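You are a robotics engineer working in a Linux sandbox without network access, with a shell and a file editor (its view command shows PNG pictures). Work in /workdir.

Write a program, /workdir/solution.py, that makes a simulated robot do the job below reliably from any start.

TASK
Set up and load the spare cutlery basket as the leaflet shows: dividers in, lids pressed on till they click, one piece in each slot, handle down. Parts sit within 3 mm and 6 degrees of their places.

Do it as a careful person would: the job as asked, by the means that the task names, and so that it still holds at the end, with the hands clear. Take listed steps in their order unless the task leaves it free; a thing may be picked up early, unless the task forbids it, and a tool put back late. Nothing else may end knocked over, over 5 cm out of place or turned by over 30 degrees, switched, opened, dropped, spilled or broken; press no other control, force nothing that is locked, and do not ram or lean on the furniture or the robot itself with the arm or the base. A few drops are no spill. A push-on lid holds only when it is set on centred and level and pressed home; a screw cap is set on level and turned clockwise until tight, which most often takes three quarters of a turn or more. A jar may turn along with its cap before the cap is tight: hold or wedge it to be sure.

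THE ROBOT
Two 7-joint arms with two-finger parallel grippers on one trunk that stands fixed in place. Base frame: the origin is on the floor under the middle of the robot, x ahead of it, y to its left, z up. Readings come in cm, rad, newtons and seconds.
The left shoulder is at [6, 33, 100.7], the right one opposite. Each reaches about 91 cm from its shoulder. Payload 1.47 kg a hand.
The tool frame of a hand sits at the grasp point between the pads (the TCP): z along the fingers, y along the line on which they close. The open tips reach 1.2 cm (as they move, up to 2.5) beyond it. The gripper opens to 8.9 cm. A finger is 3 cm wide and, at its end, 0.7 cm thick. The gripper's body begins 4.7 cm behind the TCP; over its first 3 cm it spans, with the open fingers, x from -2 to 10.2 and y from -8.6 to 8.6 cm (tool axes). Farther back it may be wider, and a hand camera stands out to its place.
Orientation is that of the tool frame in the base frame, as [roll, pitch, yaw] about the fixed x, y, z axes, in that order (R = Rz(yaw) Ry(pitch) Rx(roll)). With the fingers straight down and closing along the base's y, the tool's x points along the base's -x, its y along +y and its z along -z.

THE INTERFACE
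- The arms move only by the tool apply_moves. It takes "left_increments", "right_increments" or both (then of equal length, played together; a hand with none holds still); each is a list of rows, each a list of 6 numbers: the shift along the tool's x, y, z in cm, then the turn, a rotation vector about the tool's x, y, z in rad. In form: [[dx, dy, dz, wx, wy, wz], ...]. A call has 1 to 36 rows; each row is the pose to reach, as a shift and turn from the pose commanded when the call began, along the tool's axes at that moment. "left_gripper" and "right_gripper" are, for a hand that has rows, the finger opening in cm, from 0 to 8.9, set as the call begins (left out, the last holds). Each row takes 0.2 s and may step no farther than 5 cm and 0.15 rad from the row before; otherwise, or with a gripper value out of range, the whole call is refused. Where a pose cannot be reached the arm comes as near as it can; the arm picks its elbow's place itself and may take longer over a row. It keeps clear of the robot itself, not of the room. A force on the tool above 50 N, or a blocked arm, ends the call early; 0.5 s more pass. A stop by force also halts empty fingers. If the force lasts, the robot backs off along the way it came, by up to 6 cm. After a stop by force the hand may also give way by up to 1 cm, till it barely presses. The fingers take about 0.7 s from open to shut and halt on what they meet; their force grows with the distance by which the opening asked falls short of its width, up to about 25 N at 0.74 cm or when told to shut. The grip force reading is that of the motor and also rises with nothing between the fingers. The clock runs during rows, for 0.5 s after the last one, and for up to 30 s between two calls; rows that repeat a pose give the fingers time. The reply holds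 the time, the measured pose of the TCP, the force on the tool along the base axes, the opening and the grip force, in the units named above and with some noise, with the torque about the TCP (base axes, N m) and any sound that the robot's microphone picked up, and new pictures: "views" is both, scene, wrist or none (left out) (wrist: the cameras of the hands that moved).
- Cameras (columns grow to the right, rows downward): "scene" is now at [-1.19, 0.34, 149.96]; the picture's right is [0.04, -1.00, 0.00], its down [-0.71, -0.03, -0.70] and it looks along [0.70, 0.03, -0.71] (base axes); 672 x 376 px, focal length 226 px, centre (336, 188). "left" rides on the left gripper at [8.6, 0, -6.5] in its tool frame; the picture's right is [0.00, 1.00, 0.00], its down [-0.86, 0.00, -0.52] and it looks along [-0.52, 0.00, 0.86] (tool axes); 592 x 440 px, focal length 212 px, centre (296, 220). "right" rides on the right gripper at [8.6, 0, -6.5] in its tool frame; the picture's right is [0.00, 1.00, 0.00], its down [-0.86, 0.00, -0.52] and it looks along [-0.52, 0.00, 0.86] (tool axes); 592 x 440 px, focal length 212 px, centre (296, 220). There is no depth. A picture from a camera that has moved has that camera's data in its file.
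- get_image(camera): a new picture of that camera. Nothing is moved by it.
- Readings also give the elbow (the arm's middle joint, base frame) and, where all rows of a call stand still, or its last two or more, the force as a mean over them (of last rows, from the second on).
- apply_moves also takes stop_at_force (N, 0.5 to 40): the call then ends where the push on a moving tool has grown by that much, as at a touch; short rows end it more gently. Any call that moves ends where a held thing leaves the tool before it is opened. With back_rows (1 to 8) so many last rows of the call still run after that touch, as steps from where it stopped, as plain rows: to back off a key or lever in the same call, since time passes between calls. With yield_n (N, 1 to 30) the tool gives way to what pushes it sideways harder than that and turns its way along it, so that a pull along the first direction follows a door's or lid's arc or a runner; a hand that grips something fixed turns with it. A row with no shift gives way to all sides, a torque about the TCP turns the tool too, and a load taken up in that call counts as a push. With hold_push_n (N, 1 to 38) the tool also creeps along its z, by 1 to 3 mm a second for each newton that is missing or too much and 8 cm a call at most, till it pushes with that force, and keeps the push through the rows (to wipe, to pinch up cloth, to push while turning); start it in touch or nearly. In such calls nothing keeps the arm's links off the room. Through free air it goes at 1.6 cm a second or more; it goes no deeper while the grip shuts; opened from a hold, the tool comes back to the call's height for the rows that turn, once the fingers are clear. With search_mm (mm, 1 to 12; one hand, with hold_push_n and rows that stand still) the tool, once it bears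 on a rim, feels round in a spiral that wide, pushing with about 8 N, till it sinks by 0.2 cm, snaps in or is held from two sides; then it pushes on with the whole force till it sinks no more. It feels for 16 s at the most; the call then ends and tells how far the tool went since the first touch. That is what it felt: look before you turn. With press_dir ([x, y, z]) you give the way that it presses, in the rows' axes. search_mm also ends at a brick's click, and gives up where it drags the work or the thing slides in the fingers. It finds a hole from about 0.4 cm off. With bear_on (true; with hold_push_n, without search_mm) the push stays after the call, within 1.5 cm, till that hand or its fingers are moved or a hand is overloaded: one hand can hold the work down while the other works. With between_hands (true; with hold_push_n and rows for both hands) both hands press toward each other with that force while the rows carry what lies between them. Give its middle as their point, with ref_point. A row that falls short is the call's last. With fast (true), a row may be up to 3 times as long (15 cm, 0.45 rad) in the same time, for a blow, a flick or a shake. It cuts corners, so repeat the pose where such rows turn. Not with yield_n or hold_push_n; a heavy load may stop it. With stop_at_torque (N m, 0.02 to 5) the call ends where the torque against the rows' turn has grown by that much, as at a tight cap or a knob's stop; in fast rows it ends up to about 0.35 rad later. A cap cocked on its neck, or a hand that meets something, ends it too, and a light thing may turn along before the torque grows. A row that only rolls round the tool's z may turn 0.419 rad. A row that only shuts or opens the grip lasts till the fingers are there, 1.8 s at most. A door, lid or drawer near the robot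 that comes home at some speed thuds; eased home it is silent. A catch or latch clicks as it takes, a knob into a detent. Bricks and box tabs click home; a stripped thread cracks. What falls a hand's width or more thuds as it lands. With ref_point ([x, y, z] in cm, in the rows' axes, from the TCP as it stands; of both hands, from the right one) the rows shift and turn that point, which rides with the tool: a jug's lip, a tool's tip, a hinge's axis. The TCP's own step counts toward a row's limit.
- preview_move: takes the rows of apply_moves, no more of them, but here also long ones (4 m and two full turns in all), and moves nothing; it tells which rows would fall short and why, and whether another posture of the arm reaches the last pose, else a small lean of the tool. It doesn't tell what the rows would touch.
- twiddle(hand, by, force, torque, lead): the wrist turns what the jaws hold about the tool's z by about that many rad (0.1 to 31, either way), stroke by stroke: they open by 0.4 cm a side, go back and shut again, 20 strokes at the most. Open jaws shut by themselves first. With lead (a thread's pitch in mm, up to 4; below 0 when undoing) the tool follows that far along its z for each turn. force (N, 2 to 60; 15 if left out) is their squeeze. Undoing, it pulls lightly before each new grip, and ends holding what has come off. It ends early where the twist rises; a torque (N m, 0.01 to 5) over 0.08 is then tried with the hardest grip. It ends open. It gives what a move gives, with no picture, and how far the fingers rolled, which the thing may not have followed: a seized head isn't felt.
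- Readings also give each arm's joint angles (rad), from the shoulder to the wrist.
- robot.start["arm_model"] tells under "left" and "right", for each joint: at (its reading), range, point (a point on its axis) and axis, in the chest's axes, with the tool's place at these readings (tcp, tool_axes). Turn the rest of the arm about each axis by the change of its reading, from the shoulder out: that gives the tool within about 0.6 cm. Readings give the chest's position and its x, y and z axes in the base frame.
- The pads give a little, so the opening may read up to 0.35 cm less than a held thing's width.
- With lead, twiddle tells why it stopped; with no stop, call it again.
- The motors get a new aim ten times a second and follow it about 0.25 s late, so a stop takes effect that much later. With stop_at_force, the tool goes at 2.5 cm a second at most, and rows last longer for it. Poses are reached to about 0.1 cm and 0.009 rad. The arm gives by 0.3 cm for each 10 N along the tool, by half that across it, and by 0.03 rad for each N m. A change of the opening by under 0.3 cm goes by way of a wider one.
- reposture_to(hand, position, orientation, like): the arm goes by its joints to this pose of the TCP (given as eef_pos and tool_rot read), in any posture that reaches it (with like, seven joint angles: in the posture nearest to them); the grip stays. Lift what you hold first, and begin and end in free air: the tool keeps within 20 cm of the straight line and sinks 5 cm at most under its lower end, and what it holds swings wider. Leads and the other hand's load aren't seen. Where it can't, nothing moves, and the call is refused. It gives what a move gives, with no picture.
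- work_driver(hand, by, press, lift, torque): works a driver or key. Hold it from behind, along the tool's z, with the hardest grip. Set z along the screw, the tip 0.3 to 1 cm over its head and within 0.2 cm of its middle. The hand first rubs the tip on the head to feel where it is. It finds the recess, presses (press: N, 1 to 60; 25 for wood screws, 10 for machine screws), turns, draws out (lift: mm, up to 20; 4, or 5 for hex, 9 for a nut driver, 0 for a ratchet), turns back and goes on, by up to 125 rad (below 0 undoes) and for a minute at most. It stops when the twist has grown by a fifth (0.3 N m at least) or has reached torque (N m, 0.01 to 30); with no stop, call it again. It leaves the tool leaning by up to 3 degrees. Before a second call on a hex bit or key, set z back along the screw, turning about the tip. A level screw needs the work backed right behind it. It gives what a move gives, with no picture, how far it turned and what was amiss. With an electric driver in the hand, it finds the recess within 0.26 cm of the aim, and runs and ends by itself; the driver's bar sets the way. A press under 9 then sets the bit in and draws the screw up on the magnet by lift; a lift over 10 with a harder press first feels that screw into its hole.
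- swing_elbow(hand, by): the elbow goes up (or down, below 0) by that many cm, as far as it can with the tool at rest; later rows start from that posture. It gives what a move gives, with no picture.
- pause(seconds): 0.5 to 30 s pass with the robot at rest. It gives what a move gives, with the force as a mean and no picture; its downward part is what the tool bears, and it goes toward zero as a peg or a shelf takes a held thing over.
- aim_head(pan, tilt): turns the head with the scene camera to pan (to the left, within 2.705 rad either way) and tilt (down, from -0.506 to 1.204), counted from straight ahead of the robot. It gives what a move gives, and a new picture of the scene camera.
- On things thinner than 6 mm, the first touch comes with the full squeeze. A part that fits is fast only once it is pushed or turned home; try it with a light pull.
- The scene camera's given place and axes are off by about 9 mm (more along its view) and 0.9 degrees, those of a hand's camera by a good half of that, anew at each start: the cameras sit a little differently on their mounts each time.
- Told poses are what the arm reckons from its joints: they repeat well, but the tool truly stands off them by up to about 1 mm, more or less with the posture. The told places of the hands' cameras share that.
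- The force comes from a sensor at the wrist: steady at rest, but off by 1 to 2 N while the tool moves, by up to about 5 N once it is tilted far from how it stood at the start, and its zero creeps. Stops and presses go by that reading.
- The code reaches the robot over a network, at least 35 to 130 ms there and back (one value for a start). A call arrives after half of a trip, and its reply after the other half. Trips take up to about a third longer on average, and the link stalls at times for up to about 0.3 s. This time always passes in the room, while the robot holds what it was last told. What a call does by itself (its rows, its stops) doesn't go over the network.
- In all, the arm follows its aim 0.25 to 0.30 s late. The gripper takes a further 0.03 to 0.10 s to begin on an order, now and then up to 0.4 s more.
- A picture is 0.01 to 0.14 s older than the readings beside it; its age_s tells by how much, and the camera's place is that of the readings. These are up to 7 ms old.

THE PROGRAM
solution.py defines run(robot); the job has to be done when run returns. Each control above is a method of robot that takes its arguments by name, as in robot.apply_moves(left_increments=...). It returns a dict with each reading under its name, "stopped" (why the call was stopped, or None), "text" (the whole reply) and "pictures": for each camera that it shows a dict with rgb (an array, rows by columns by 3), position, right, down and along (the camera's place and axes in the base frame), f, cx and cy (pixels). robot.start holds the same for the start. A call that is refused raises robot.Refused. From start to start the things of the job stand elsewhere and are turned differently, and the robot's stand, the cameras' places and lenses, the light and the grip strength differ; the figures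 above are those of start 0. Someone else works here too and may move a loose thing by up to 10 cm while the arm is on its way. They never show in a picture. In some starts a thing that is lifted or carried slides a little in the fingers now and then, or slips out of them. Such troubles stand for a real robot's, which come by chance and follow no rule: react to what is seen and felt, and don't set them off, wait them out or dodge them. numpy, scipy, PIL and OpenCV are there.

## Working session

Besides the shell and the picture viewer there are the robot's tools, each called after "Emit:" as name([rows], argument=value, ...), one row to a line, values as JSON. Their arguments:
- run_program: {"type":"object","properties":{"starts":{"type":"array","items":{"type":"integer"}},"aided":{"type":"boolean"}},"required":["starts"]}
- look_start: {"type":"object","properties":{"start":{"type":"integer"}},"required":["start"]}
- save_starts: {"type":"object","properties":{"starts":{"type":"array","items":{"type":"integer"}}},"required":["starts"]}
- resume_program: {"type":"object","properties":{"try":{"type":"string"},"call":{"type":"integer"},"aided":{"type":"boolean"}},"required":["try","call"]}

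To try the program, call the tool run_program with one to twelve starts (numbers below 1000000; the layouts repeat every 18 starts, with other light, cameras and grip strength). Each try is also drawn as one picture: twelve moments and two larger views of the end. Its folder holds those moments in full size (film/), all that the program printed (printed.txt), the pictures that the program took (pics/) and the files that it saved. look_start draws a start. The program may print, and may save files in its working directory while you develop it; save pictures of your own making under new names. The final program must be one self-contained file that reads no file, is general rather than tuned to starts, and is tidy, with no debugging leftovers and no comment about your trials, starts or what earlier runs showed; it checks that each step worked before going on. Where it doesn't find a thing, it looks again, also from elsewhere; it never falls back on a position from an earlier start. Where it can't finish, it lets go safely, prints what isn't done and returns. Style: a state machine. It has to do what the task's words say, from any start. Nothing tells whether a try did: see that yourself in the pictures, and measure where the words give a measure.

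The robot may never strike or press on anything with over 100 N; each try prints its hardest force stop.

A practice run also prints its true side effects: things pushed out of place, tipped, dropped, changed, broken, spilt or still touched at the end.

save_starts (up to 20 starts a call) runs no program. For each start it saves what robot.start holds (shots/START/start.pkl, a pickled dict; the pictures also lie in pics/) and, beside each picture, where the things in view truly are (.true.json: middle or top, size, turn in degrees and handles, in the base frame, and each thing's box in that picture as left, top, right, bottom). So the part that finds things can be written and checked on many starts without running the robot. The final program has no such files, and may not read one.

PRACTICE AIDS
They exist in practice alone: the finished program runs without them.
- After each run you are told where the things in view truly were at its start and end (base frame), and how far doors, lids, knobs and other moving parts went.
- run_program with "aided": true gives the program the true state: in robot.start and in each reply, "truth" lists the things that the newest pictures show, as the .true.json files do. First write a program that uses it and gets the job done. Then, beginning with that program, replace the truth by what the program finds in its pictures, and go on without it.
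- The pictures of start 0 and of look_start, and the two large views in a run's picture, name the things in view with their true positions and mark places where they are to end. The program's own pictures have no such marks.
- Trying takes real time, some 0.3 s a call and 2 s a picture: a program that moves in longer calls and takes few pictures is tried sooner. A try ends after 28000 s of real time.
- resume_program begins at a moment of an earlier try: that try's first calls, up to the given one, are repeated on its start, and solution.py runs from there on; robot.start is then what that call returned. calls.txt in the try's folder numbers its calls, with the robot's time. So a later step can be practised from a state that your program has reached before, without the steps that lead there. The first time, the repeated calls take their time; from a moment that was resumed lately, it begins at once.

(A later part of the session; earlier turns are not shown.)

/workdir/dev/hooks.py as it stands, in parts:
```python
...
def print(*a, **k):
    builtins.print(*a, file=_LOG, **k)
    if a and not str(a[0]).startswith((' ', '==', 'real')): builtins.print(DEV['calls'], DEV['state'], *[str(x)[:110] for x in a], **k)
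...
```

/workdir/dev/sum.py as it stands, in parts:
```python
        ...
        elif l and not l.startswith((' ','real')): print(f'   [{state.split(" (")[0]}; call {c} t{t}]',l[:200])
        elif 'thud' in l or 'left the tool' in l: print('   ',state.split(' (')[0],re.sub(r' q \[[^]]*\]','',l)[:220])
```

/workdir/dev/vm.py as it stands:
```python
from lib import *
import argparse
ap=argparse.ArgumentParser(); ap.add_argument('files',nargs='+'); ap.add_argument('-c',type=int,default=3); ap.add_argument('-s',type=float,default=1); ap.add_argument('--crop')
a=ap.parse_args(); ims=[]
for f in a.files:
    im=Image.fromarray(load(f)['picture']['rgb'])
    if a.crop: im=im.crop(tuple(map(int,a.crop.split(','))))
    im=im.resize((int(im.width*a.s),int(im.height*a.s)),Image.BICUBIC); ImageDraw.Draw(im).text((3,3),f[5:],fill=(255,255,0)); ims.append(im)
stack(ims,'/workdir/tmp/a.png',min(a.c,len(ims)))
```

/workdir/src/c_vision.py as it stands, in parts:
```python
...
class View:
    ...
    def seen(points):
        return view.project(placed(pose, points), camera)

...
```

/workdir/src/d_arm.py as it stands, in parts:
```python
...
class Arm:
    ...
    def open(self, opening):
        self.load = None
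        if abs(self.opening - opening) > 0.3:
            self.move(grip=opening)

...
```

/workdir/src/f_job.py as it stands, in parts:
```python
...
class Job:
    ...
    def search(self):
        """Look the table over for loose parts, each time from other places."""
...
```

```bash
cd /workdir; grep -h calibration runs/018*/log.txt | cut -c1-150; sed -n '/== insert_divider divider 1/,/== recover/p' runs/018_start51/log.txt | cut -c1-190 | head -60
```

```text
     calibration [-0.28 -0.03 -0.67 -0.05  0.2   0.22] basket [63.92 -2.41 74.8  -0.    0.    0.22] share 0.85 4
     calibration [ 0.11  0.07  0.76  0.43  0.21 -0.5 ] basket [64.09 -2.36 74.8  -0.    0.   -0.06] share 0.91 4
     calibration [-0.16  0.6  -0.43 -0.27 -0.4  -0.32] basket [59.12 -2.38 74.8   0.    0.   -0.14] share 0.88 4
     calibration [ 0.04 -0.4  -0.86 -0.11  0.36  0.21] basket [59.09 -2.34 74.8  -0.    0.   -0.1 ] share 0.95 4
     calibration [-0.    0.49 -0.15 -0.2  -0.2  -0.07] basket [64.12  2.67 74.8   0.    0.   -0.03] share 0.92 4
     calibration [ 0.31  0.04  0.27 -0.16 -0.34 -0.1 ] basket [64.24  2.65 74.8   0.    0.   -0.06] share 0.93 4
     calibration [-0.38  0.33  0.91  0.51 -0.   -0.22] basket [78.97 -7.15 74.8   0.    0.    0.15] share 0.91 4
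     calibration [ 0.32  0.23 -0.07 -0.25 -0.14 -0.01] basket [79.07 -7.29 74.8   0.    0.   -0.36] share 0.96 3
     calibration [ 0.26  0.51  0.1  -0.66  0.05 -0.1 ] basket [64.14 -7.28 74.8   0.    0.    0.06] share 0.69 4
     calibration [ 0.7  -0.26  1.02  0.42 -0.07  0.15] basket [64.11 -7.48 74.8  -0.    0.   -0.04] share 0.92 4
     calibration [-0.33 -0.02  0.21 -0.32  0.45 -0.27] basket [79.13  2.67 74.8   0.    0.   -0.19] share 0.84 4
     calibration [-0.37 -0.06 -0.34 -0.    0.58  0.18] basket [78.99  2.43 74.8   0.    0.   -0.29] share 0.92 4
     calibration [-0.39 -0.27  0.6   0.18 -0.27  0.02] basket [79.09 -7.28 74.8   0.    0.    0.16] share 0.87 4
     calibration [ 0.58 -0.4  -0.09  0.09  0.4   0.34] basket [78.91 -7.26 74.8   0.    0.   -0.1 ] share 0.95 3
     calibration [ 0.23  0.04 -0.61 -0.13 -0.04 -0.5 ] basket [69.13 -2.3  74.8   0.    0.   -0.08] share 0.94 4
     calibration [-0.19  0.24  0.18  0.1   0.23 -0.28] basket [69.01 -2.31 74.8  -0.    0.   -0.13] share 0.89 4
     calibration [-0.5  -0.34 -0.47  0.12 -0.83 -0.22] basket [64.14  2.51 74.79  0.    0.   -0.17] share 0.80 4
     calibration [-0.03  0.34 -0.33 -0.25  0.3  -0.44] basket [63.84  2.6  74.79 -0.    0.   -0.14] share 0.87 4
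     calibration [-0.01  0.02  1.01 -0.55  0.25 -0.09] basket [ 64.12 -12.28  74.8    0.     0.    -0.03] share 0.86 4
     calibration [ 0.13  0.01 -0.63  0.19 -0.15  0.87] basket [ 64.09 -12.51  74.8   -0.     0.    -0.01] share 0.88 4
     calibration [ 0.   -0.02  0.38  0.26  0.27  1.  ] basket [79.13 -7.34 74.8  -0.   -0.   -0.06] share 0.91 4
     calibration [-0.11 -0.67 -0.18 -0.23 -0.19  0.5 ] basket [79.14 -7.31 74.8   0.    0.   -0.24] share 0.88 3
     calibration [-0.53 -0.54  0.55 -0.37  0.27 -0.01] basket [64.06  2.7  74.8   0.    0.    0.03] share 0.80 4
     calibration [ 0.47 -0.12  0.58 -0.44  0.49  0.43] basket [64.07  2.72 74.8  -0.    0.    0.02] share 0.94 4
== insert_divider divider 1 (call 36, cpu 23, real 165)
  37 t84 r rep  [59.48, -1.13, 91.89] F [0.2, -1.1, -0.2] w 0.4 q [0.7, 0.3, -0.2, 1.9, -0.5, 0.5, 1.0]
  look v0038_insert_divider_r.pkl
     T basket divider [59.9, -1.3, 88.4] -91.0 0 [84.7, 92.0]
     T basket divider [63.0, -5.5, 78.4] -90.0 0 [74.8, 82.1]
     T basket divider [63.0, -10.7, 78.4] -90.0 0 [74.8, 82.1]
     HELD divider truth - model [-1.73 -0.15  0.02] truth -91.0 0 model [ 0.02 -0.07 -0.5 ]
     fit divider share 0.43 moved [-0.    0.05 -0.  ] [-0.    0.01  0.32] at [61.64 -1.09 84.73] [ 0.02 -0.07 -0.18]
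  39 t86 r app 7 [76.98, -1.22, 91.85] F [-0.1, -0.3, 0.2] w 0.4 q [0.5, 0.9, -0.1, 1.1, -0.2, 0.8, 0.6]
  look v0040_insert_divider_r.pkl
     T basket divider [77.4, -1.4, 88.4] -91.0 0 [84.7, 92.0]
     HELD divider truth - model [-1.73 -0.22  0.06] truth -91.0 0 model [ 0.02 -0.07 -0.18]
     fit Assembly share 1.00 moved [0.04 0.1  0.06] [ 0.03 -0.04  0.53] at [79.12 -7.18 74.86] [ 0.03 -0.04  0.18]
     fit Assembly share 1.00 moved [0.04 0.1  0.06] [ 0.03 -0.04  0.53] at [79.12 -7.18 74.86] [ 0.03 -0.04  0.18]
  41 t87 r app 3 [76.9, -1.24, 90.39] F [-0.2, -1.0, -0.1] w 0.4 q [0.5, 0.9, -0.1, 1.1, -0.2, 0.7, 0.6]
  42 t89 r app 13 [76.9, -1.22, 89.78] F [-0.4, -0.8, 0.9] w 0.4 q [0.5, 0.9, -0.1, 1.1, -0.2, 0.7, 0.6] stopped in row 8 (right hand): the force on the tool changed by as much as was asked;
  43 t92 r app 10 [59.48, -1.15, 91.88] F [-0.5, -0.1, -0.1] w 0.4 q [0.7, 0.3, -0.2, 1.9, -0.4, 0.5, 0.9]
  look v0044_insert_divider_r.pkl
     T basket divider [59.9, -1.3, 88.4] -91.0 0 [84.7, 92.0]
     T basket divider [63.0, -5.5, 78.4] -90.0 0 [74.8, 82.1]
     T basket divider [63.0, -10.7, 78.4] -90.0 0 [74.8, 82.1]
     HELD divider truth - model [-1.73 -0.18  0.03] truth -91.0 0 model [-0.08 -0.01 -0.23]
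     fit divider share 0.43 moved [-0.    0.01 -0.  ] [-0.   0.   0.1] at [61.63 -1.12 84.72] [-0.08 -0.01 -0.13]
  45 t94 r app 7 [76.99, -1.24, 91.75] F [-0.1, -0.6, -0.5] w 0.4 q [0.5, 0.9, -0.1, 1.1, -0.2, 0.8, 0.6]
  look v0046_insert_divider_r.pkl
     T basket divider [77.4, -1.4, 88.3] -90.0 0 [84.6, 91.9]
     HELD divider truth - model [-1.74 -0.24  0.06] truth -90.0 0 model [ 0.33 -0.07  0.2 ]
     fit Assembly share 1.00 moved [-0.02 -0.02  0.01] [ 0.05 -0.03  0.01] at [79.1  -7.21 74.81] [ 0.05 -0.03  0.19]
     fit Assembly share 1.00 moved [-0.02 -0.02  0.01] [ 0.05 -0.03  0.01] at [79.1  -7.21 74.81] [ 0.05 -0.03  0.19]
  47 t96 r app 3 [77.05, -1.24, 90.31] F [-0.3, -0.8, 0.2] w 0.4 q [0.5, 0.9, -0.1, 1.1, -0.2, 0.8, 0.6]
  48 t98 r app 13 [77.04, -1.21, 89.8] F [-0.3, -0.5, 1.5] w 0.4 q [0.5, 0.9, -0.1, 1.1, -0.2, 0.7, 0.6] stopped in row 9 (right hand): the force on the tool changed by as much as was asked;
  49 t100 r app 10 [59.5, -1.1, 91.87] F [-0.3, -0.2, 0.0] w 0.4 q [0.7, 0.3, -0.2, 1.9, -0.4, 0.5, 0.9]
  look v0050_insert_divider_r.pkl
     T basket divider [60.0, -1.3, 88.3] -91.0 0 [84.7, 92.0]
     T basket divider [63.0, -5.5, 78.4] -90.0 0 [74.8, 82.1]
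     T basket divider [63.0, -10.7, 78.4] -90.0 0 [74.8, 82.1]
     HELD divider truth - model [-1.64 -0.24 -0.05] truth -91.0 0 model [-0.02  0.11 -0.1 ]
     fit divider share 0.43 moved [ 0.   -0.05  0.  ] [ 0.   -0.   -0.03] at [61.64 -1.11 84.7 ] [-0.02  0.1  -0.13]
  51 t103 r app 7 [76.96, -1.23, 91.79] F [0.0, -0.7, 0.1] w 0.4 q [0.5, 0.9, -0.1, 1.1, -0.2, 0.8, 0.6]
  look v0052_insert_divider_r.pkl
     T basket divider [77.4, -1.4, 88.3] -91.0 0 [84.6, 91.9]
     HELD divider truth - model [-1.7  -0.16  0.03] truth -91.0 0 model [-0.02  0.1  -0.24]
     fit Assembly share 1.00 moved [-0.02  0.01 -0.  ] [ 0.03 -0.02 -0.05] at [79.08 -7.2  74.8 ] [ 0.03 -0.02  0.14]
     fit Assembly share 1.00 moved [-0.02  0.01 -0.  ] [ 0.03 -0.02 -0.05] at [79.08 -7.2  74.8 ] [ 0.03 -0.02  0.14]
  53 t104 r app 3 [76.82, -1.24, 90.32] F [-0.2, -0.7, 0.1] w 0.4 q [0.5, 0.9, -0.1, 1.1, -0.2, 0.7, 0.6]
  54 t106 r app 13 [76.81, -1.23, 89.78] F [0.0, -0.9, 1.3] w 0.4 q [0.5, 0.9, -0.1, 1.1, -0.2, 0.7, 0.6] stopped in row 8 (right hand): the force on the tool changed by as much as was asked
  55 t109 r app 10 [59.48, -1.21, 91.78] F [-0.1, -0.7, 0.4] w 0.4 q [0.7, 0.3, -0.2, 1.9, -0.4, 0.5, 0.9]
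  look v0056_insert_divider_r.pkl
     T basket divider [60.0, -1.4, 88.2] -91.0 0 [84.6, 91.9]
     T basket divider [63.0, -5.5, 78.4] -90.0 0 [74.8, 82.1]
     T basket divider [63.0, -10.7, 78.4] -90.0 0 [74.8, 82.1]
     HELD divider truth - model [-1.64 -0.19 -0.07] truth -91.0 0 model [ 0.08 -0.18 -0.08]
     fit divider share 0.43 moved [ 0.    0.02 -0.  ] [-0.   -0.   -0.02] at [61.65 -1.18 84.62] [ 0.08 -0.18 -0.1 ]
  57 t111 r app 7 [76.87, -1.28, 91.79] F [-0.1, -1.1, 0.4] w 0.4 q [0.5, 0.9, -0.1, 1.1, -0.2, 0.8, 0.6]
  look v0058_insert_divider_r.pkl
     T basket divider [77.3, -1.5, 88.3] -90.0 0 [84.6, 91.9]
     HELD divider truth - model [-1.73 -0.25  0.02] truth -90.0 0 model [-0.08 -0.18  0.22]
     fit Assembly share 1.00 moved [0.01 0.03 0.03] [ 0.04 -0.02  0.03] at [79.09 -7.17 74.83] [ 0.04 -0.02  0.17]
     fit Assembly share 1.00 moved [0.01 0.03 0.03] [ 0.04 -0.02  0.03] at [79.09 -7.17 74.83] [ 0.04 -0.02  0.17]
  59 t112 r app 3 [76.87, -1.07, 90.36] F [0.1, -0.8, 0.2] w 0.4 q [0.5, 0.9, -0.1, 1.1, -0.2, 0.7, 0.6]
```

```bash
cd /workdir; sed -n '/== pick divider 1/,/== recover/p' runs/018_start55/log.txt | cut -c1-200 | head -40; grep -v '^ ' runs/018_start59/log.txt | cut -c1-100 | head -50
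```

```text
== pick divider 1 (call 29, cpu 23, real 169)
  30 t82 l app 1 [34.95, 44.24, 105.3] F [-0.3, 0.3, -0.2] w 2.4 q [-0.4, -0.7, -0.1, 2.4, 0.2, 1.3, -1.2]
  31 t84 r rep  [34.93, -44.26, 105.29] F [0.3, -0.2, -0.7] w 0.0 q [-0.4, -0.7, -0.1, 2.4, 0.2, 1.3, -1.2]
  32 t87 l rep  [52.4, 4.62, 91.15] F [-0.2, -0.7, -0.3] w 2.4 q [0.6, 0.2, -0.0, 2.1, -0.2, 0.7, 0.7]
  look v0033_pick_l.pkl
     T basket divider [53.0, 4.7, 78.4] -90.0 0 [74.8, 82.1]
     T basket divider [53.0, -0.5, 78.4] -90.0 0 [74.8, 82.1]
     T basket divider [53.0, -5.7, 78.4] -90.0 0 [74.8, 82.1]
     fit divider share 0.95 moved [-0.05 -0.09 -0.  ] [0.   0.   0.06] at [52.84 -0.34 74.8 ] [0.   0.   0.06]
     fit divider share 0.92 moved [-0.02 -0.01 -0.02] [ 0.   -0.08 -0.05] at [52.87  4.84 74.78] [ 0.   -0.08 -0.05]
     fit divider share 0.92 moved [-0.17  0.14 -0.02] [-0.   -0.08 -0.09] at [52.87  4.84 74.77] [-0.   -0.08 -0.05]
  34 t89 l app 4 [52.22, 4.85, 85.17] F [-0.3, -0.7, -0.2] w 2.4 q [0.6, 0.3, -0.0, 2.1, -0.3, 0.5, 0.8]
  35 t92 l app 9 [52.29, 4.85, 82.15] F [0.0, -0.4, -0.4] w 2.4 q [0.6, 0.3, -0.0, 2.1, -0.3, 0.5, 0.8]
  36 t93 l app 1 [52.28, 4.8, 82.16] F [-0.1, -1.4, -0.5] w 0.4 q [0.6, 0.3, -0.0, 2.1, -0.3, 0.5, 0.8]
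  37 t95 l app 5 [52.18, 4.94, 88.11] F [-0.3, -0.4, -0.5] w 0.4 q [0.6, 0.2, -0.0, 2.1, -0.2, 0.6, 0.8]
== insert_divider divider 1 (call 37, cpu 24, real 199)
  38 t96 l rep  [50.85, 3.76, 92.05] F [-0.7, -0.5, -0.6] w 0.4 q [0.6, 0.1, 0.0, 2.1, -0.2, 0.7, 0.8]
  look v0039_insert_divider_l.pkl
     T basket divider [51.4, 3.6, 86.3] -90.0 2 [82.6, 90.0]
     T basket divider [53.0, -0.5, 78.4] -90.0 0 [74.8, 82.1]
     T basket divider [53.0, -5.7, 78.4] -90.0 0 [74.8, 82.1]
     HELD divider truth - model [-0.08 -0.15 -2.03] truth -90.0 2 model [-0.2  -0.01 -0.05]
     fit divider share 0.65 moved [-0.08  0.07  0.  ] [-0.   -0.   -0.14] at [51.41  3.81 84.68] [-0.2  -0.01 -0.2 ]
  40 t98 l app 7 [68.53, 3.69, 92.06] F [-0.4, -0.1, -0.9] w 0.4 q [0.5, 0.6, -0.0, 1.4, -0.1, 0.9, 0.5]
  look v0041_insert_divider_l.pkl
     T basket divider [69.0, 3.6, 86.4] -90.0 1 [82.7, 90.0]
     HELD divider truth - model [-0.08 -0.18 -1.94] truth -90.0 1 model [ 0.2   0.1  -0.09]
     fit Assembly share 0.99 moved [ 0.11 -0.02  0.02] [0.01 0.01 0.01] at [69.12 -2.33 74.82] [ 0.01  0.01 -0.12]
     fit Assembly share 0.99 moved [ 0.11 -0.02  0.02] [0.01 0.01 0.01] at [69.12 -2.33 74.82] [ 0.01  0.01 -0.12]
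  42 t99 l app 3 [68.57, 3.61, 90.6] F [-0.5, 0.3, -1.0] w 0.4 q [0.5, 0.6, -0.0, 1.4, -0.1, 0.9, 0.5]
  43 t103 l app 13 [68.58, 3.52, 88.9] F [0.2, -0.6, -0.6] w 0.4 q [0.5, 0.7, -0.0, 1.4, -0.1, 0.9, 0.5]
  44 t106 l app 20 [68.68, 3.55, 84.6] F [0.1, -0.4, -0.1] w 0.4 q [0.5, 0.7, -0.0, 1.4, -0.1, 0.8, 0.6] stopped in row 12 (left hand): the force on the tool changed by as much as was asked; the comma
divider 1: the divider sticks half way
== recover divider 1 (call 44, cpu 25, real 241)
== pick divider 1 (call 52, cpu 27, real 267)
  53 t122 l rep  [53.53, 4.87, 91.12] F [-0.9, -0.9, 0.0] w 2.4 q [0.1, 0.6, 0.5, 1.5, -0.1, 1.4, -2.5]
  look v0054_pick_l.pkl
     T basket divider [52.8, 4.5, 78.4] -90.0 3 [74.8, 82.1]
     T basket divider [53.0, -0.5, 78.4] -90.0 0 [74.8, 82.1]
     T basket divider [53.0, -5.7, 78.4] -90.0 0 [74.8, 82.1]
== find_basket divider 1 (call 0, cpu 0, real 0)
== calibrate divider 1 (call 4, cpu 2, real 22)
== search divider 1 (call 22, cpu 15, real 118)
== choose divider 1 (call 29, cpu 24, real 179)
== pick divider 1 (call 29, cpu 26, real 180)
== insert_divider divider 1 (call 37, cpu 27, real 204)
== choose divider 2 (call 47, cpu 28, real 239)
== pick divider 2 (call 47, cpu 29, real 240)
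== insert_divider divider 2 (call 53, cpu 30, real 260)
divider 2: the part slipped out of the fingers
== recover divider 2 (call 56, cpu 30, real 268)
== find_basket divider 2 (call 58, cpu 30, real 270)
== inspect divider 2 (call 61, cpu 32, real 278)
== search divider 2 (call 64, cpu 32, real 292)
== choose divider 2 (call 71, cpu 40, real 331)
== pick divider 2 (call 71, cpu 42, real 333)
== insert_divider divider 2 (call 79, cpu 43, real 359)
divider 2: the divider does not go into its grooves
== recover divider 2 (call 110, cpu 44, real 511)
== lay_down divider 2 (call 112, cpu 44, real 515)
== choose divider 2 (call 117, cpu 45, real 530)
== pick divider 2 (call 117, cpu 46, real 532)
== insert_divider divider 2 (call 125, cpu 48, real 579)
divider 2: the divider does not go into its grooves
== recover divider 2 (call 157, cpu 49, real 709)
== lay_down divider 2 (call 159, cpu 49, real 712)
== choose divider 2 (call 164, cpu 50, real 727)
== pick divider 2 (call 164, cpu 51, real 729)
== insert_divider divider 2 (call 170, cpu 52, real 746)
divider 2: the divider does not go into its grooves
== recover divider 2 (call 201, cpu 54, real 855)
== lay_down divider 2 (call 203, cpu 54, real 858)
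== choose divider 2 (call 208, cpu 55, real 875)
```

```bash
cd /workdir; sed -n '/== pick divider 1/,/== insert/p' runs/018_start51/log.txt | cut -c1-170 | head -16; sed -n '/== pick divider 2 (call 71/,/== recover/p' runs/018_start59/log.txt | cut -c1-170 | head -32; python3 dev/vm.py runs/018_start51/v0038* runs/018_start55/v0039* runs/018_start59/v0081* runs/018_start49/v0039* runs/018_start51/v0040* runs/018_start55/v0041* -c 3 -s 1.5 --crop 146,40,446,440
```

```text
== pick divider 1 (call 29, cpu 22, real 143)
  30 t72 r app 1 [53.98, -40.58, 96.82] F [-0.2, -1.0, 0.4] w 2.39 q [-0.1, -0.2, -0.1, 2.5, 0.2, 0.3, -0.3]
  31 t75 r rep  [60.68, -0.14, 90.95] F [-0.3, -0.8, 0.1] w 2.39 q [0.7, 0.4, -0.1, 1.9, -0.4, 0.5, 0.9]
  look v0032_pick_r.pkl
     T basket divider [63.0, -0.3, 78.4] -90.0 0 [74.8, 82.1]
     T basket divider [63.0, -5.5, 78.4] -90.0 0 [74.8, 82.1]
     T basket divider [63.0, -10.7, 78.4] -90.0 0 [74.8, 82.1]
     fit divider share 1.00 moved [-0.08 -0.04 -0.  ] [0.   0.   0.06] at [62.77 -5.27 74.8 ] [0.   0.   0.06]
     fit divider share 0.64 moved [ 0.65  0.07 -0.  ] [-0.    0.01  0.08] at [64.7  -0.07 74.8 ] [-0.    0.01  0.08]
     fit divider share 0.64 moved [-0.    0.06 -0.  ] [-0.    0.    0.96] at [62.85 -0.07 74.78] [-0.    0.    0.49]
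  33 t77 r app 4 [62.58, -0.07, 84.94] F [-0.2, -0.7, 0.2] w 2.39 q [0.7, 0.5, -0.2, 1.8, -0.5, 0.4, 1.0]
  34 t79 r app 9 [62.55, -0.04, 81.97] F [-0.2, -0.5, 0.3] w 2.39 q [0.7, 0.6, -0.2, 1.8, -0.5, 0.4, 1.0]
  35 t80 r app 1 [62.55, -0.06, 81.98] F [0.1, -0.7, 0.4] w 0.4 q [0.7, 0.6, -0.2, 1.8, -0.5, 0.4, 1.0]
  36 t82 r app 5 [62.58, -0.12, 87.92] F [-0.3, -0.6, 0.2] w 0.4 q [0.7, 0.5, -0.1, 1.8, -0.4, 0.5, 0.9]
== insert_divider divider 1 (call 36, cpu 23, real 165)
== pick divider 1 (call 74, cpu 26, real 281)
== pick divider 2 (call 71, cpu 42, real 333)
  72 t169 l app 1 [34.91, 44.26, 105.29] F [0.0, 0.3, 0.0] w 2.41 q [-0.4, -0.7, -0.1, 2.4, 0.2, 1.3, -1.2]
  73 t171 r rep  [34.94, -44.26, 105.3] F [0.1, -0.2, -0.6] w 0.0 q [-0.4, -0.7, -0.1, 2.4, 0.2, 1.3, -1.2]
  74 t175 l rep  [42.12, 2.84, 91.18] F [-0.1, 0.2, 0.0] w 2.41 q [0.6, -0.0, 0.1, 2.3, -0.3, 0.7, 0.9]
  look v0075_pick_l.pkl
     T basket divider [43.1, 2.8, 78.4] -91.0 180 [74.8, 82.1]
     T basket divider [48.0, -0.7, 78.4] -90.0 0 [74.8, 82.1]
     fit divider share 0.66 moved [ 0.   -0.11 -0.  ] [0.   0.   0.12] at [48.75 -0.52 74.8 ] [0.   0.   0.12]
     fit divider share 0.75 moved [ 0.06  0.06 -0.  ] [-0.    0.   -0.35] at [42.81  2.94 74.8 ] [-0.    0.   -0.74]
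  76 t177 l app 4 [42.15, 2.92, 85.16] F [-0.3, 0.1, 0.1] w 2.41 q [0.6, 0.1, 0.1, 2.4, -0.4, 0.5, 1.0]
  77 t179 l app 9 [42.18, 3.0, 82.14] F [0.0, 0.3, 0.1] w 2.41 q [0.6, 0.1, 0.1, 2.4, -0.4, 0.4, 1.1]
  78 t180 l app 1 [42.17, 3.01, 82.13] F [0.0, 0.1, 0.2] w 0.4 q [0.6, 0.1, 0.1, 2.4, -0.4, 0.4, 1.1]
  79 t182 l app 6 [42.2, 2.98, 88.17] F [-0.2, 0.2, -0.1] w 0.4 q [0.6, 0.0, 0.1, 2.4, -0.3, 0.6, 1.0]
== insert_divider divider 2 (call 79, cpu 43, real 359)
  80 t184 l rep  [45.98, 2.69, 92.06] F [-0.4, 0.1, -0.4] w 0.4 q [0.6, 0.0, 0.1, 2.2, -0.3, 0.7, 0.9]
  look v0081_insert_divider_l.pkl
     T basket divider [46.9, 2.7, 88.4] -90.0 180 [84.7, 92.0]
     T basket divider [48.0, -0.7, 78.4] -90.0 0 [74.8, 82.1]
     HELD divider truth - model [0.29 0.   0.06] truth -90.0 180 model [0.09 0.1  0.02]
     fit divider share 0.82 moved [-0.01  0.05 -0.01] [-0.    0.01 -0.3 ] at [46.59  2.75 84.68] [ 0.09  0.12 -0.28]
  82 t186 l app 7 [63.48, 2.56, 92.15] F [0.0, 0.2, -0.1] w 0.4 q [0.5, 0.5, -0.0, 1.6, -0.2, 0.8, 0.6]
  look v0083_insert_divider_l.pkl
     T basket divider [64.3, 8.6, 78.8] -90.0 0 [75.2, 82.5]
     T basket divider [64.4, 2.6, 88.5] -90.0 180 [84.8, 92.1]
     HELD divider truth - model [ 0.29 -0.01  0.08] truth -90.0 180 model [ 0.09  0.   -0.39]
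     fit Assembly share 0.96 moved [0.1  0.11 0.05] [-0.06 -0.02  0.07] at [64.19  2.76 74.85] [-0.06 -0.02 -0.04]
     fit Assembly share 0.96 moved [0.1  0.11 0.05] [-0.06 -0.02  0.07] at [64.19  2.76 74.85] [-0.06 -0.02 -0.04]
  84 t187 l app 3 [63.56, 2.67, 90.63] F [-0.4, 0.2, -0.2] w 0.4 q [0.5, 0.5, -0.0, 1.6, -0.2, 0.8, 0.6]
  85 t190 l app 13 [63.59, 2.61, 89.91] F [-0.4, 0.2, 0.8] w 0.4 q [0.5, 0.5, -0.0, 1.6, -0.2, 0.8, 0.6] stopped in row 9 (left hand): the force on the tool changed by as
  86 t192 l app 10 [45.9, 2.88, 92.15] F [-0.2, 0.2, -0.1] w 0.4 q [0.7, 0.0, 0.0, 2.2, -0.2, 0.7, 0.9]
  look v0087_insert_divider_l.pkl
     T basket divider [46.8, 2.9, 88.4] -91.0 179 [84.7, 92.2]
```

View /workdir/tmp/a.png

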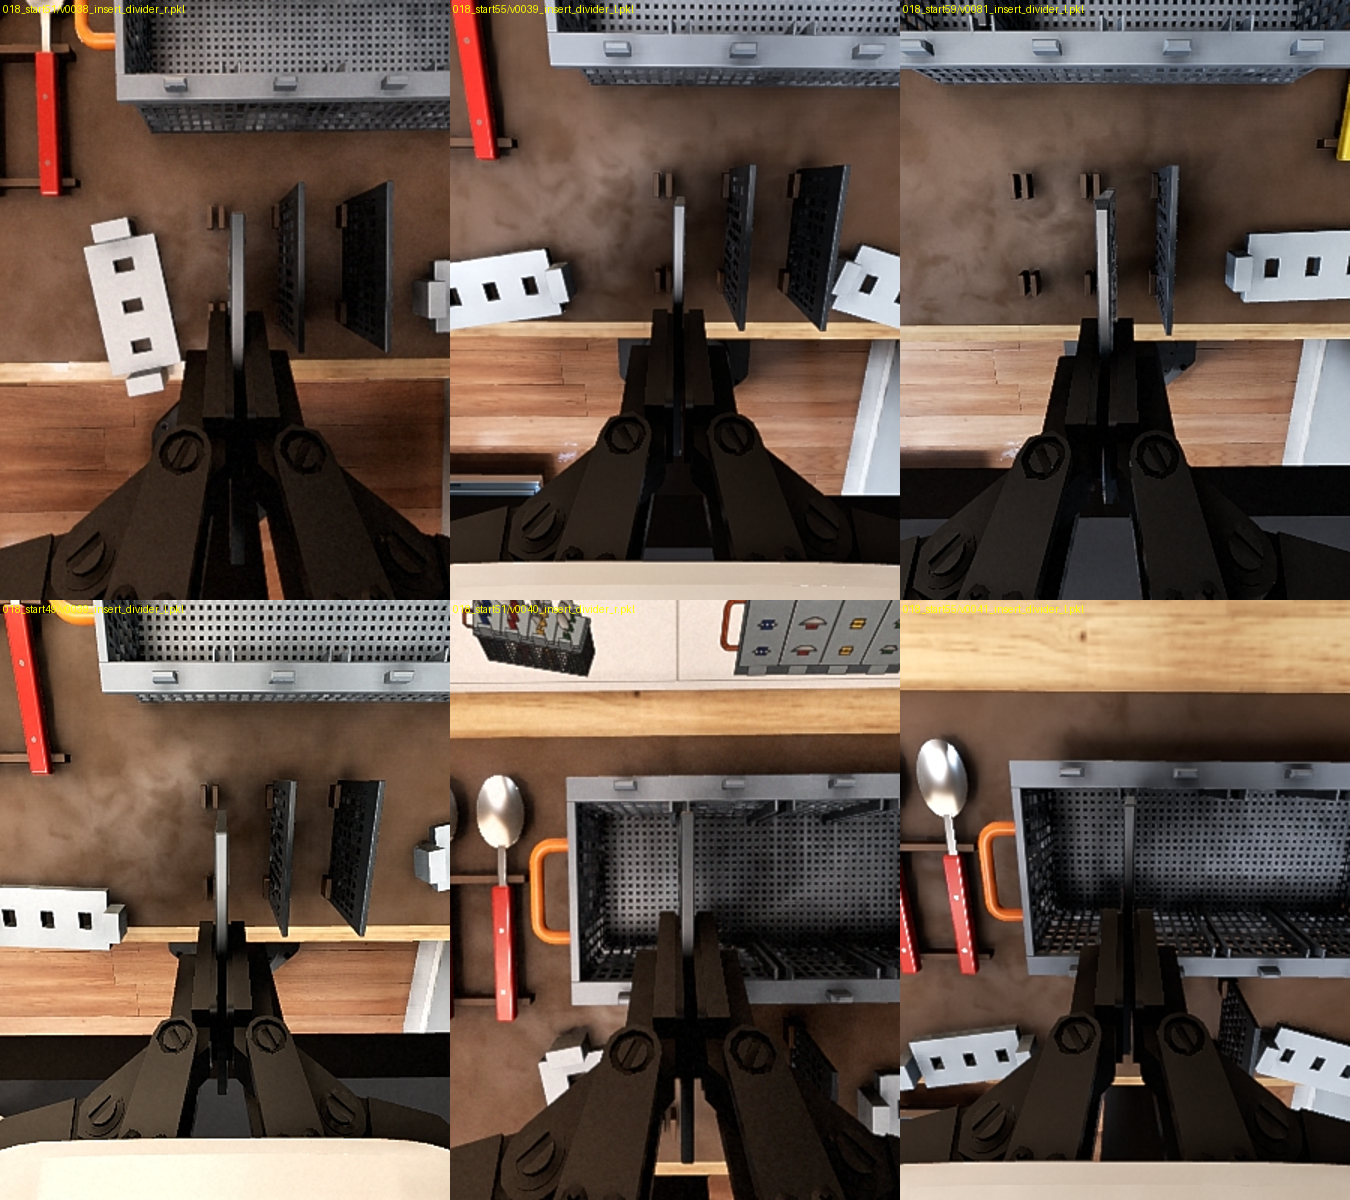

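```bash
cd /workdir; cat > dev/tl.py <<'E'
"""Short timeline of a run: tl.py 018_start48 [from to]"""
import sys,re
L=open(f'/workdir/runs/{sys.argv[1]}/log.txt').read().split('\n'); a,b=(int(sys.argv[2]),int(sys.argv[3])) if len(sys.argv)>3 else (0,9999); c=0; st=''; seen=set()
for l in L:
    m=re.match(r'  (\d+) t',l) or re.search(r'\(call (\d+)',l)
    if m: c=int(m.group(1))
    if l.startswith('=='): st=l.split()[1]
    if not a<=c<=b: continue
    if l.startswith('=='):
        if st not in ('recover','find_basket','choose','inspect','search'): print(l.split(', cpu')[0]); seen=set()
    elif st in ('find_basket','inspect','calibrate','recover') and l.startswith(' '): pass
    elif re.match(r'  \d+ t',l):
        if re.search('stopped|thud|left the|leant|short',l) or len(sys.argv)>4: print(re.sub(r' q \[[^]]*\]','',l)[:130].replace('the force on the tool changed by as much as was asked','touch'))
    elif l.startswith('     T'):
        k=l.replace('basket divider','')
        if k not in seen and not ('78.8] ' in l or '78.4] -90.0 0 ' in l): print(k); seen.add(k)
    elif 'Assembly' in l or l.startswith('  look') or (l.startswith('     loose') and ('divider' not in l or st=='search')): pass
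    elif l: print(re.sub(r' +',' ',l)[:150] if 'fit' not in l else re.sub(r'moved.*at','at',re.sub(r' +',' ',l)))
E
python3 dev/tl.py 018_start48 70 146; python3 dev/tl.py 018_start51 110 140;  python3 dev/tl.py 018_start50 70 124
```

```text
 DROP [-1.3 -8.82 6.49] [ 4.86 -6.56 -8.62]
  75 t164 r app 1 [45.81, -14.58, 94.71] F [0.0, -0.3, -0.2] w 2.89 heard: thud
divider 3: made-up slip
== survey divider 3 (call 90
 spots [ 50. -19.71 75.8 ] [40.32 8.73 75.8 ]
     T  [50.4, -19.7, 76.0] -11.0 72 [74.7, 77.3]
 plate [ 50.27 -19.8 75.57 79.99 -2.54 78.64]
 fit Plate share 0.73 at [ 46.83 -19.03 74.93] [71.8 1.68 78.12]
 mesh 0.503
 mesh 0.118
 mesh 0.503
 loose divider [ 46.83 -19.03 74.93 71.8 1.68 78.12] [ 50.23 -19.71 76.07]
 plan left [ 46.83 -19.03 74.93 71.8 1.68 78.12] cost 5.98 (0, np.int64(35), False) (array([ -2.15, 0. , 7.16, 180. , -28. , 0. ]), array([46.98, -6.7
== pick divider 3 (call 102
     T  [50.4, -19.7, 76.0] -11.0 72 [74.7, 77.3]
 fit Plate share 0.89 at [ 47.04 -18.76 74.78] [71.79 1.62 78.01]
  110 t240 l app 14 [50.24, -17.91, 77.59] F [-0.2, 0.5, 1.1] w 8.67 stopped in row 11 (left hand): the force on the tool changed 
divider 3: the fingers met something above the divider
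== survey divider 3 (call 129
 spots [ 50.5 -19.71 75.8 ] [40.16 36.23 75.8 ] [40.32 9.73 75.8 ]
     T  [50.4, -19.7, 76.0] -11.0 72 [74.7, 77.3]
 plate [ 50.21 -19.77 75.92 -104.71 -2.5 78.25]
 fit Plate share 0.76 at [ 53.62 -20.38 77.25] [-108.3 1.89 77.95]
 mesh 0.127
 mesh 0.450
 mesh 0.450
 loose divider [ 46.83 -19. 74.96 71.7 1.89 77.95] [ 50.22 -19.69 76.1 ]
 plan left [ 46.83 -19. 74.96 71.7 1.89 77.95] cost 5.53 (0, np.int64(31), False) (array([ -2.15, 0. , 7.16, 180. , -28. , 0. ]), array([ 49.12, 10.11
== pick divider 3 (call 139
     T  [50.4, -19.7, 76.0] -11.0 72 [74.7, 77.3]
 fit Plate share 0.99 at [ 46.97 -19.13 74.82] [72.1 0.12 78.56]
divider 3: there is no way to take a divider
 DROP [-0. -7.24 5.95] [ 0.31 -3.58 21.16]
  115 t204 r app 1 [59.63, -17.71, 93.85] F [0.0, -0.8, 0.4] w 2.89 heard: thud
divider 3: made-up slip
== survey divider 3 (call 130
 spots [ 68.11 -10.59 75.8 ]
     T  [67.5, -10.2, 76.4] -17.0 90 [76.2, 76.6]
 plate [ 67.34 -10.12 76.55 -93.12 0.44 107.96]
 fit Plate share 0.70 at [70.81 -8.86 76.49] [-90.91 0.06 108.12]
 mesh 0.095
 mesh 0.841
 mesh 0.841
 loose divider [ 63.87 -11.13 76.37 89.09 0.06 108.12] [ 67.34 -10. 76.43]
divider 3: there is no way to take a divider
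 DROP [1. 5.58 5.64] [-12.58 -2.65 20.08]
divider 3: made-up slip
== survey divider 3 (call 93
 spots [50.73 4.15 75.8 ]
     T  [50.7, 4.0, 76.4] 0.0 78 [74.7, 78.0]
 plate [ 50.7 4.03 75.94 -96.32 -7.83 56.05]
 fit Plate share 0.65 at [53.68 2. 77.16] [-103.87 -9.64 57.17]
 mesh 0.054
 mesh 0.707
 mesh 0.707
 loose divider [47.88 6.09 75.44 76.13 -9.64 57.17] [50.78 4.04 76.3 ]
 plan left [47.88 6.09 75.44 76.13 -9.64 57.17] cost 2.35 (0, np.int64(35), False) (array([ -2.15, 0. , 7.16, 180. , -28. , 0. ]), array([ 49.4 , 15.2
== pick divider 3 (call 102
     T  [50.7, 4.0, 76.4] 0.0 78 [74.7, 78.0]
 fit Plate share 0.82 at [48.14 6.25 75.44] [76.57 -8.68 55.83]
  108 t243 l app 14 [51.64, 5.33, 77.36] F [-0.1, 0.4, 1.5] w 8.67 stopped in row 12 (left hand): the force on the tool changed by
== hand_over divider 3 (call 111
     T  [47.8, 12.8, 87.9] -116.0 56 [85.7, 90.2]
 HELD divider truth - model [-0.27 0.23 0.07] truth -116.0 56 model [ 55.13 0. -24.96]
 HELD divider truth - model [-0.27 0.23 0.07] truth -116.0 56 model [ 55.13 0. -24.96]
 plate [ 47.49 12.14 86.83 46.58 -26.77 -5.02]
 fit Plate share 0.39 at [48.89 14.55 84.91] [ 45.41 -27.55 -1.98]
     T  [48.8, 13.0, 88.5] -171.0 60 [84.1, 93.0]
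 HELD divider truth - model [0.71 0.42 0.73] truth -171.0 60 model [ 54.83 -0.19 -25.12]
 HELD divider truth - model [0.71 0.42 0.73] truth -171.0 60 model [ 54.83 -0.19 -25.12]
 plate [ 48.55 12. 87.01 52.07 22.15 -41.36]
 fit Plate share 0.32 at [50.63 14.74 85.17] [ 52.45 21.98 -41.89]
divider 3: the divider does not sit in the fingers as it should
```

```bash
cd /workdir; python3 dev/vm.py $(ls runs/018_start48/v*survey* | head -2) runs/018_start48/v010[5-9]_pick* $(ls runs/018_start51/v*survey* | head -3) $(ls runs/018_start50/v*survey* | head -1) runs/018_start50/v012[0-3]_hand* -c 3 -s 1
```

```text
(no output)
```

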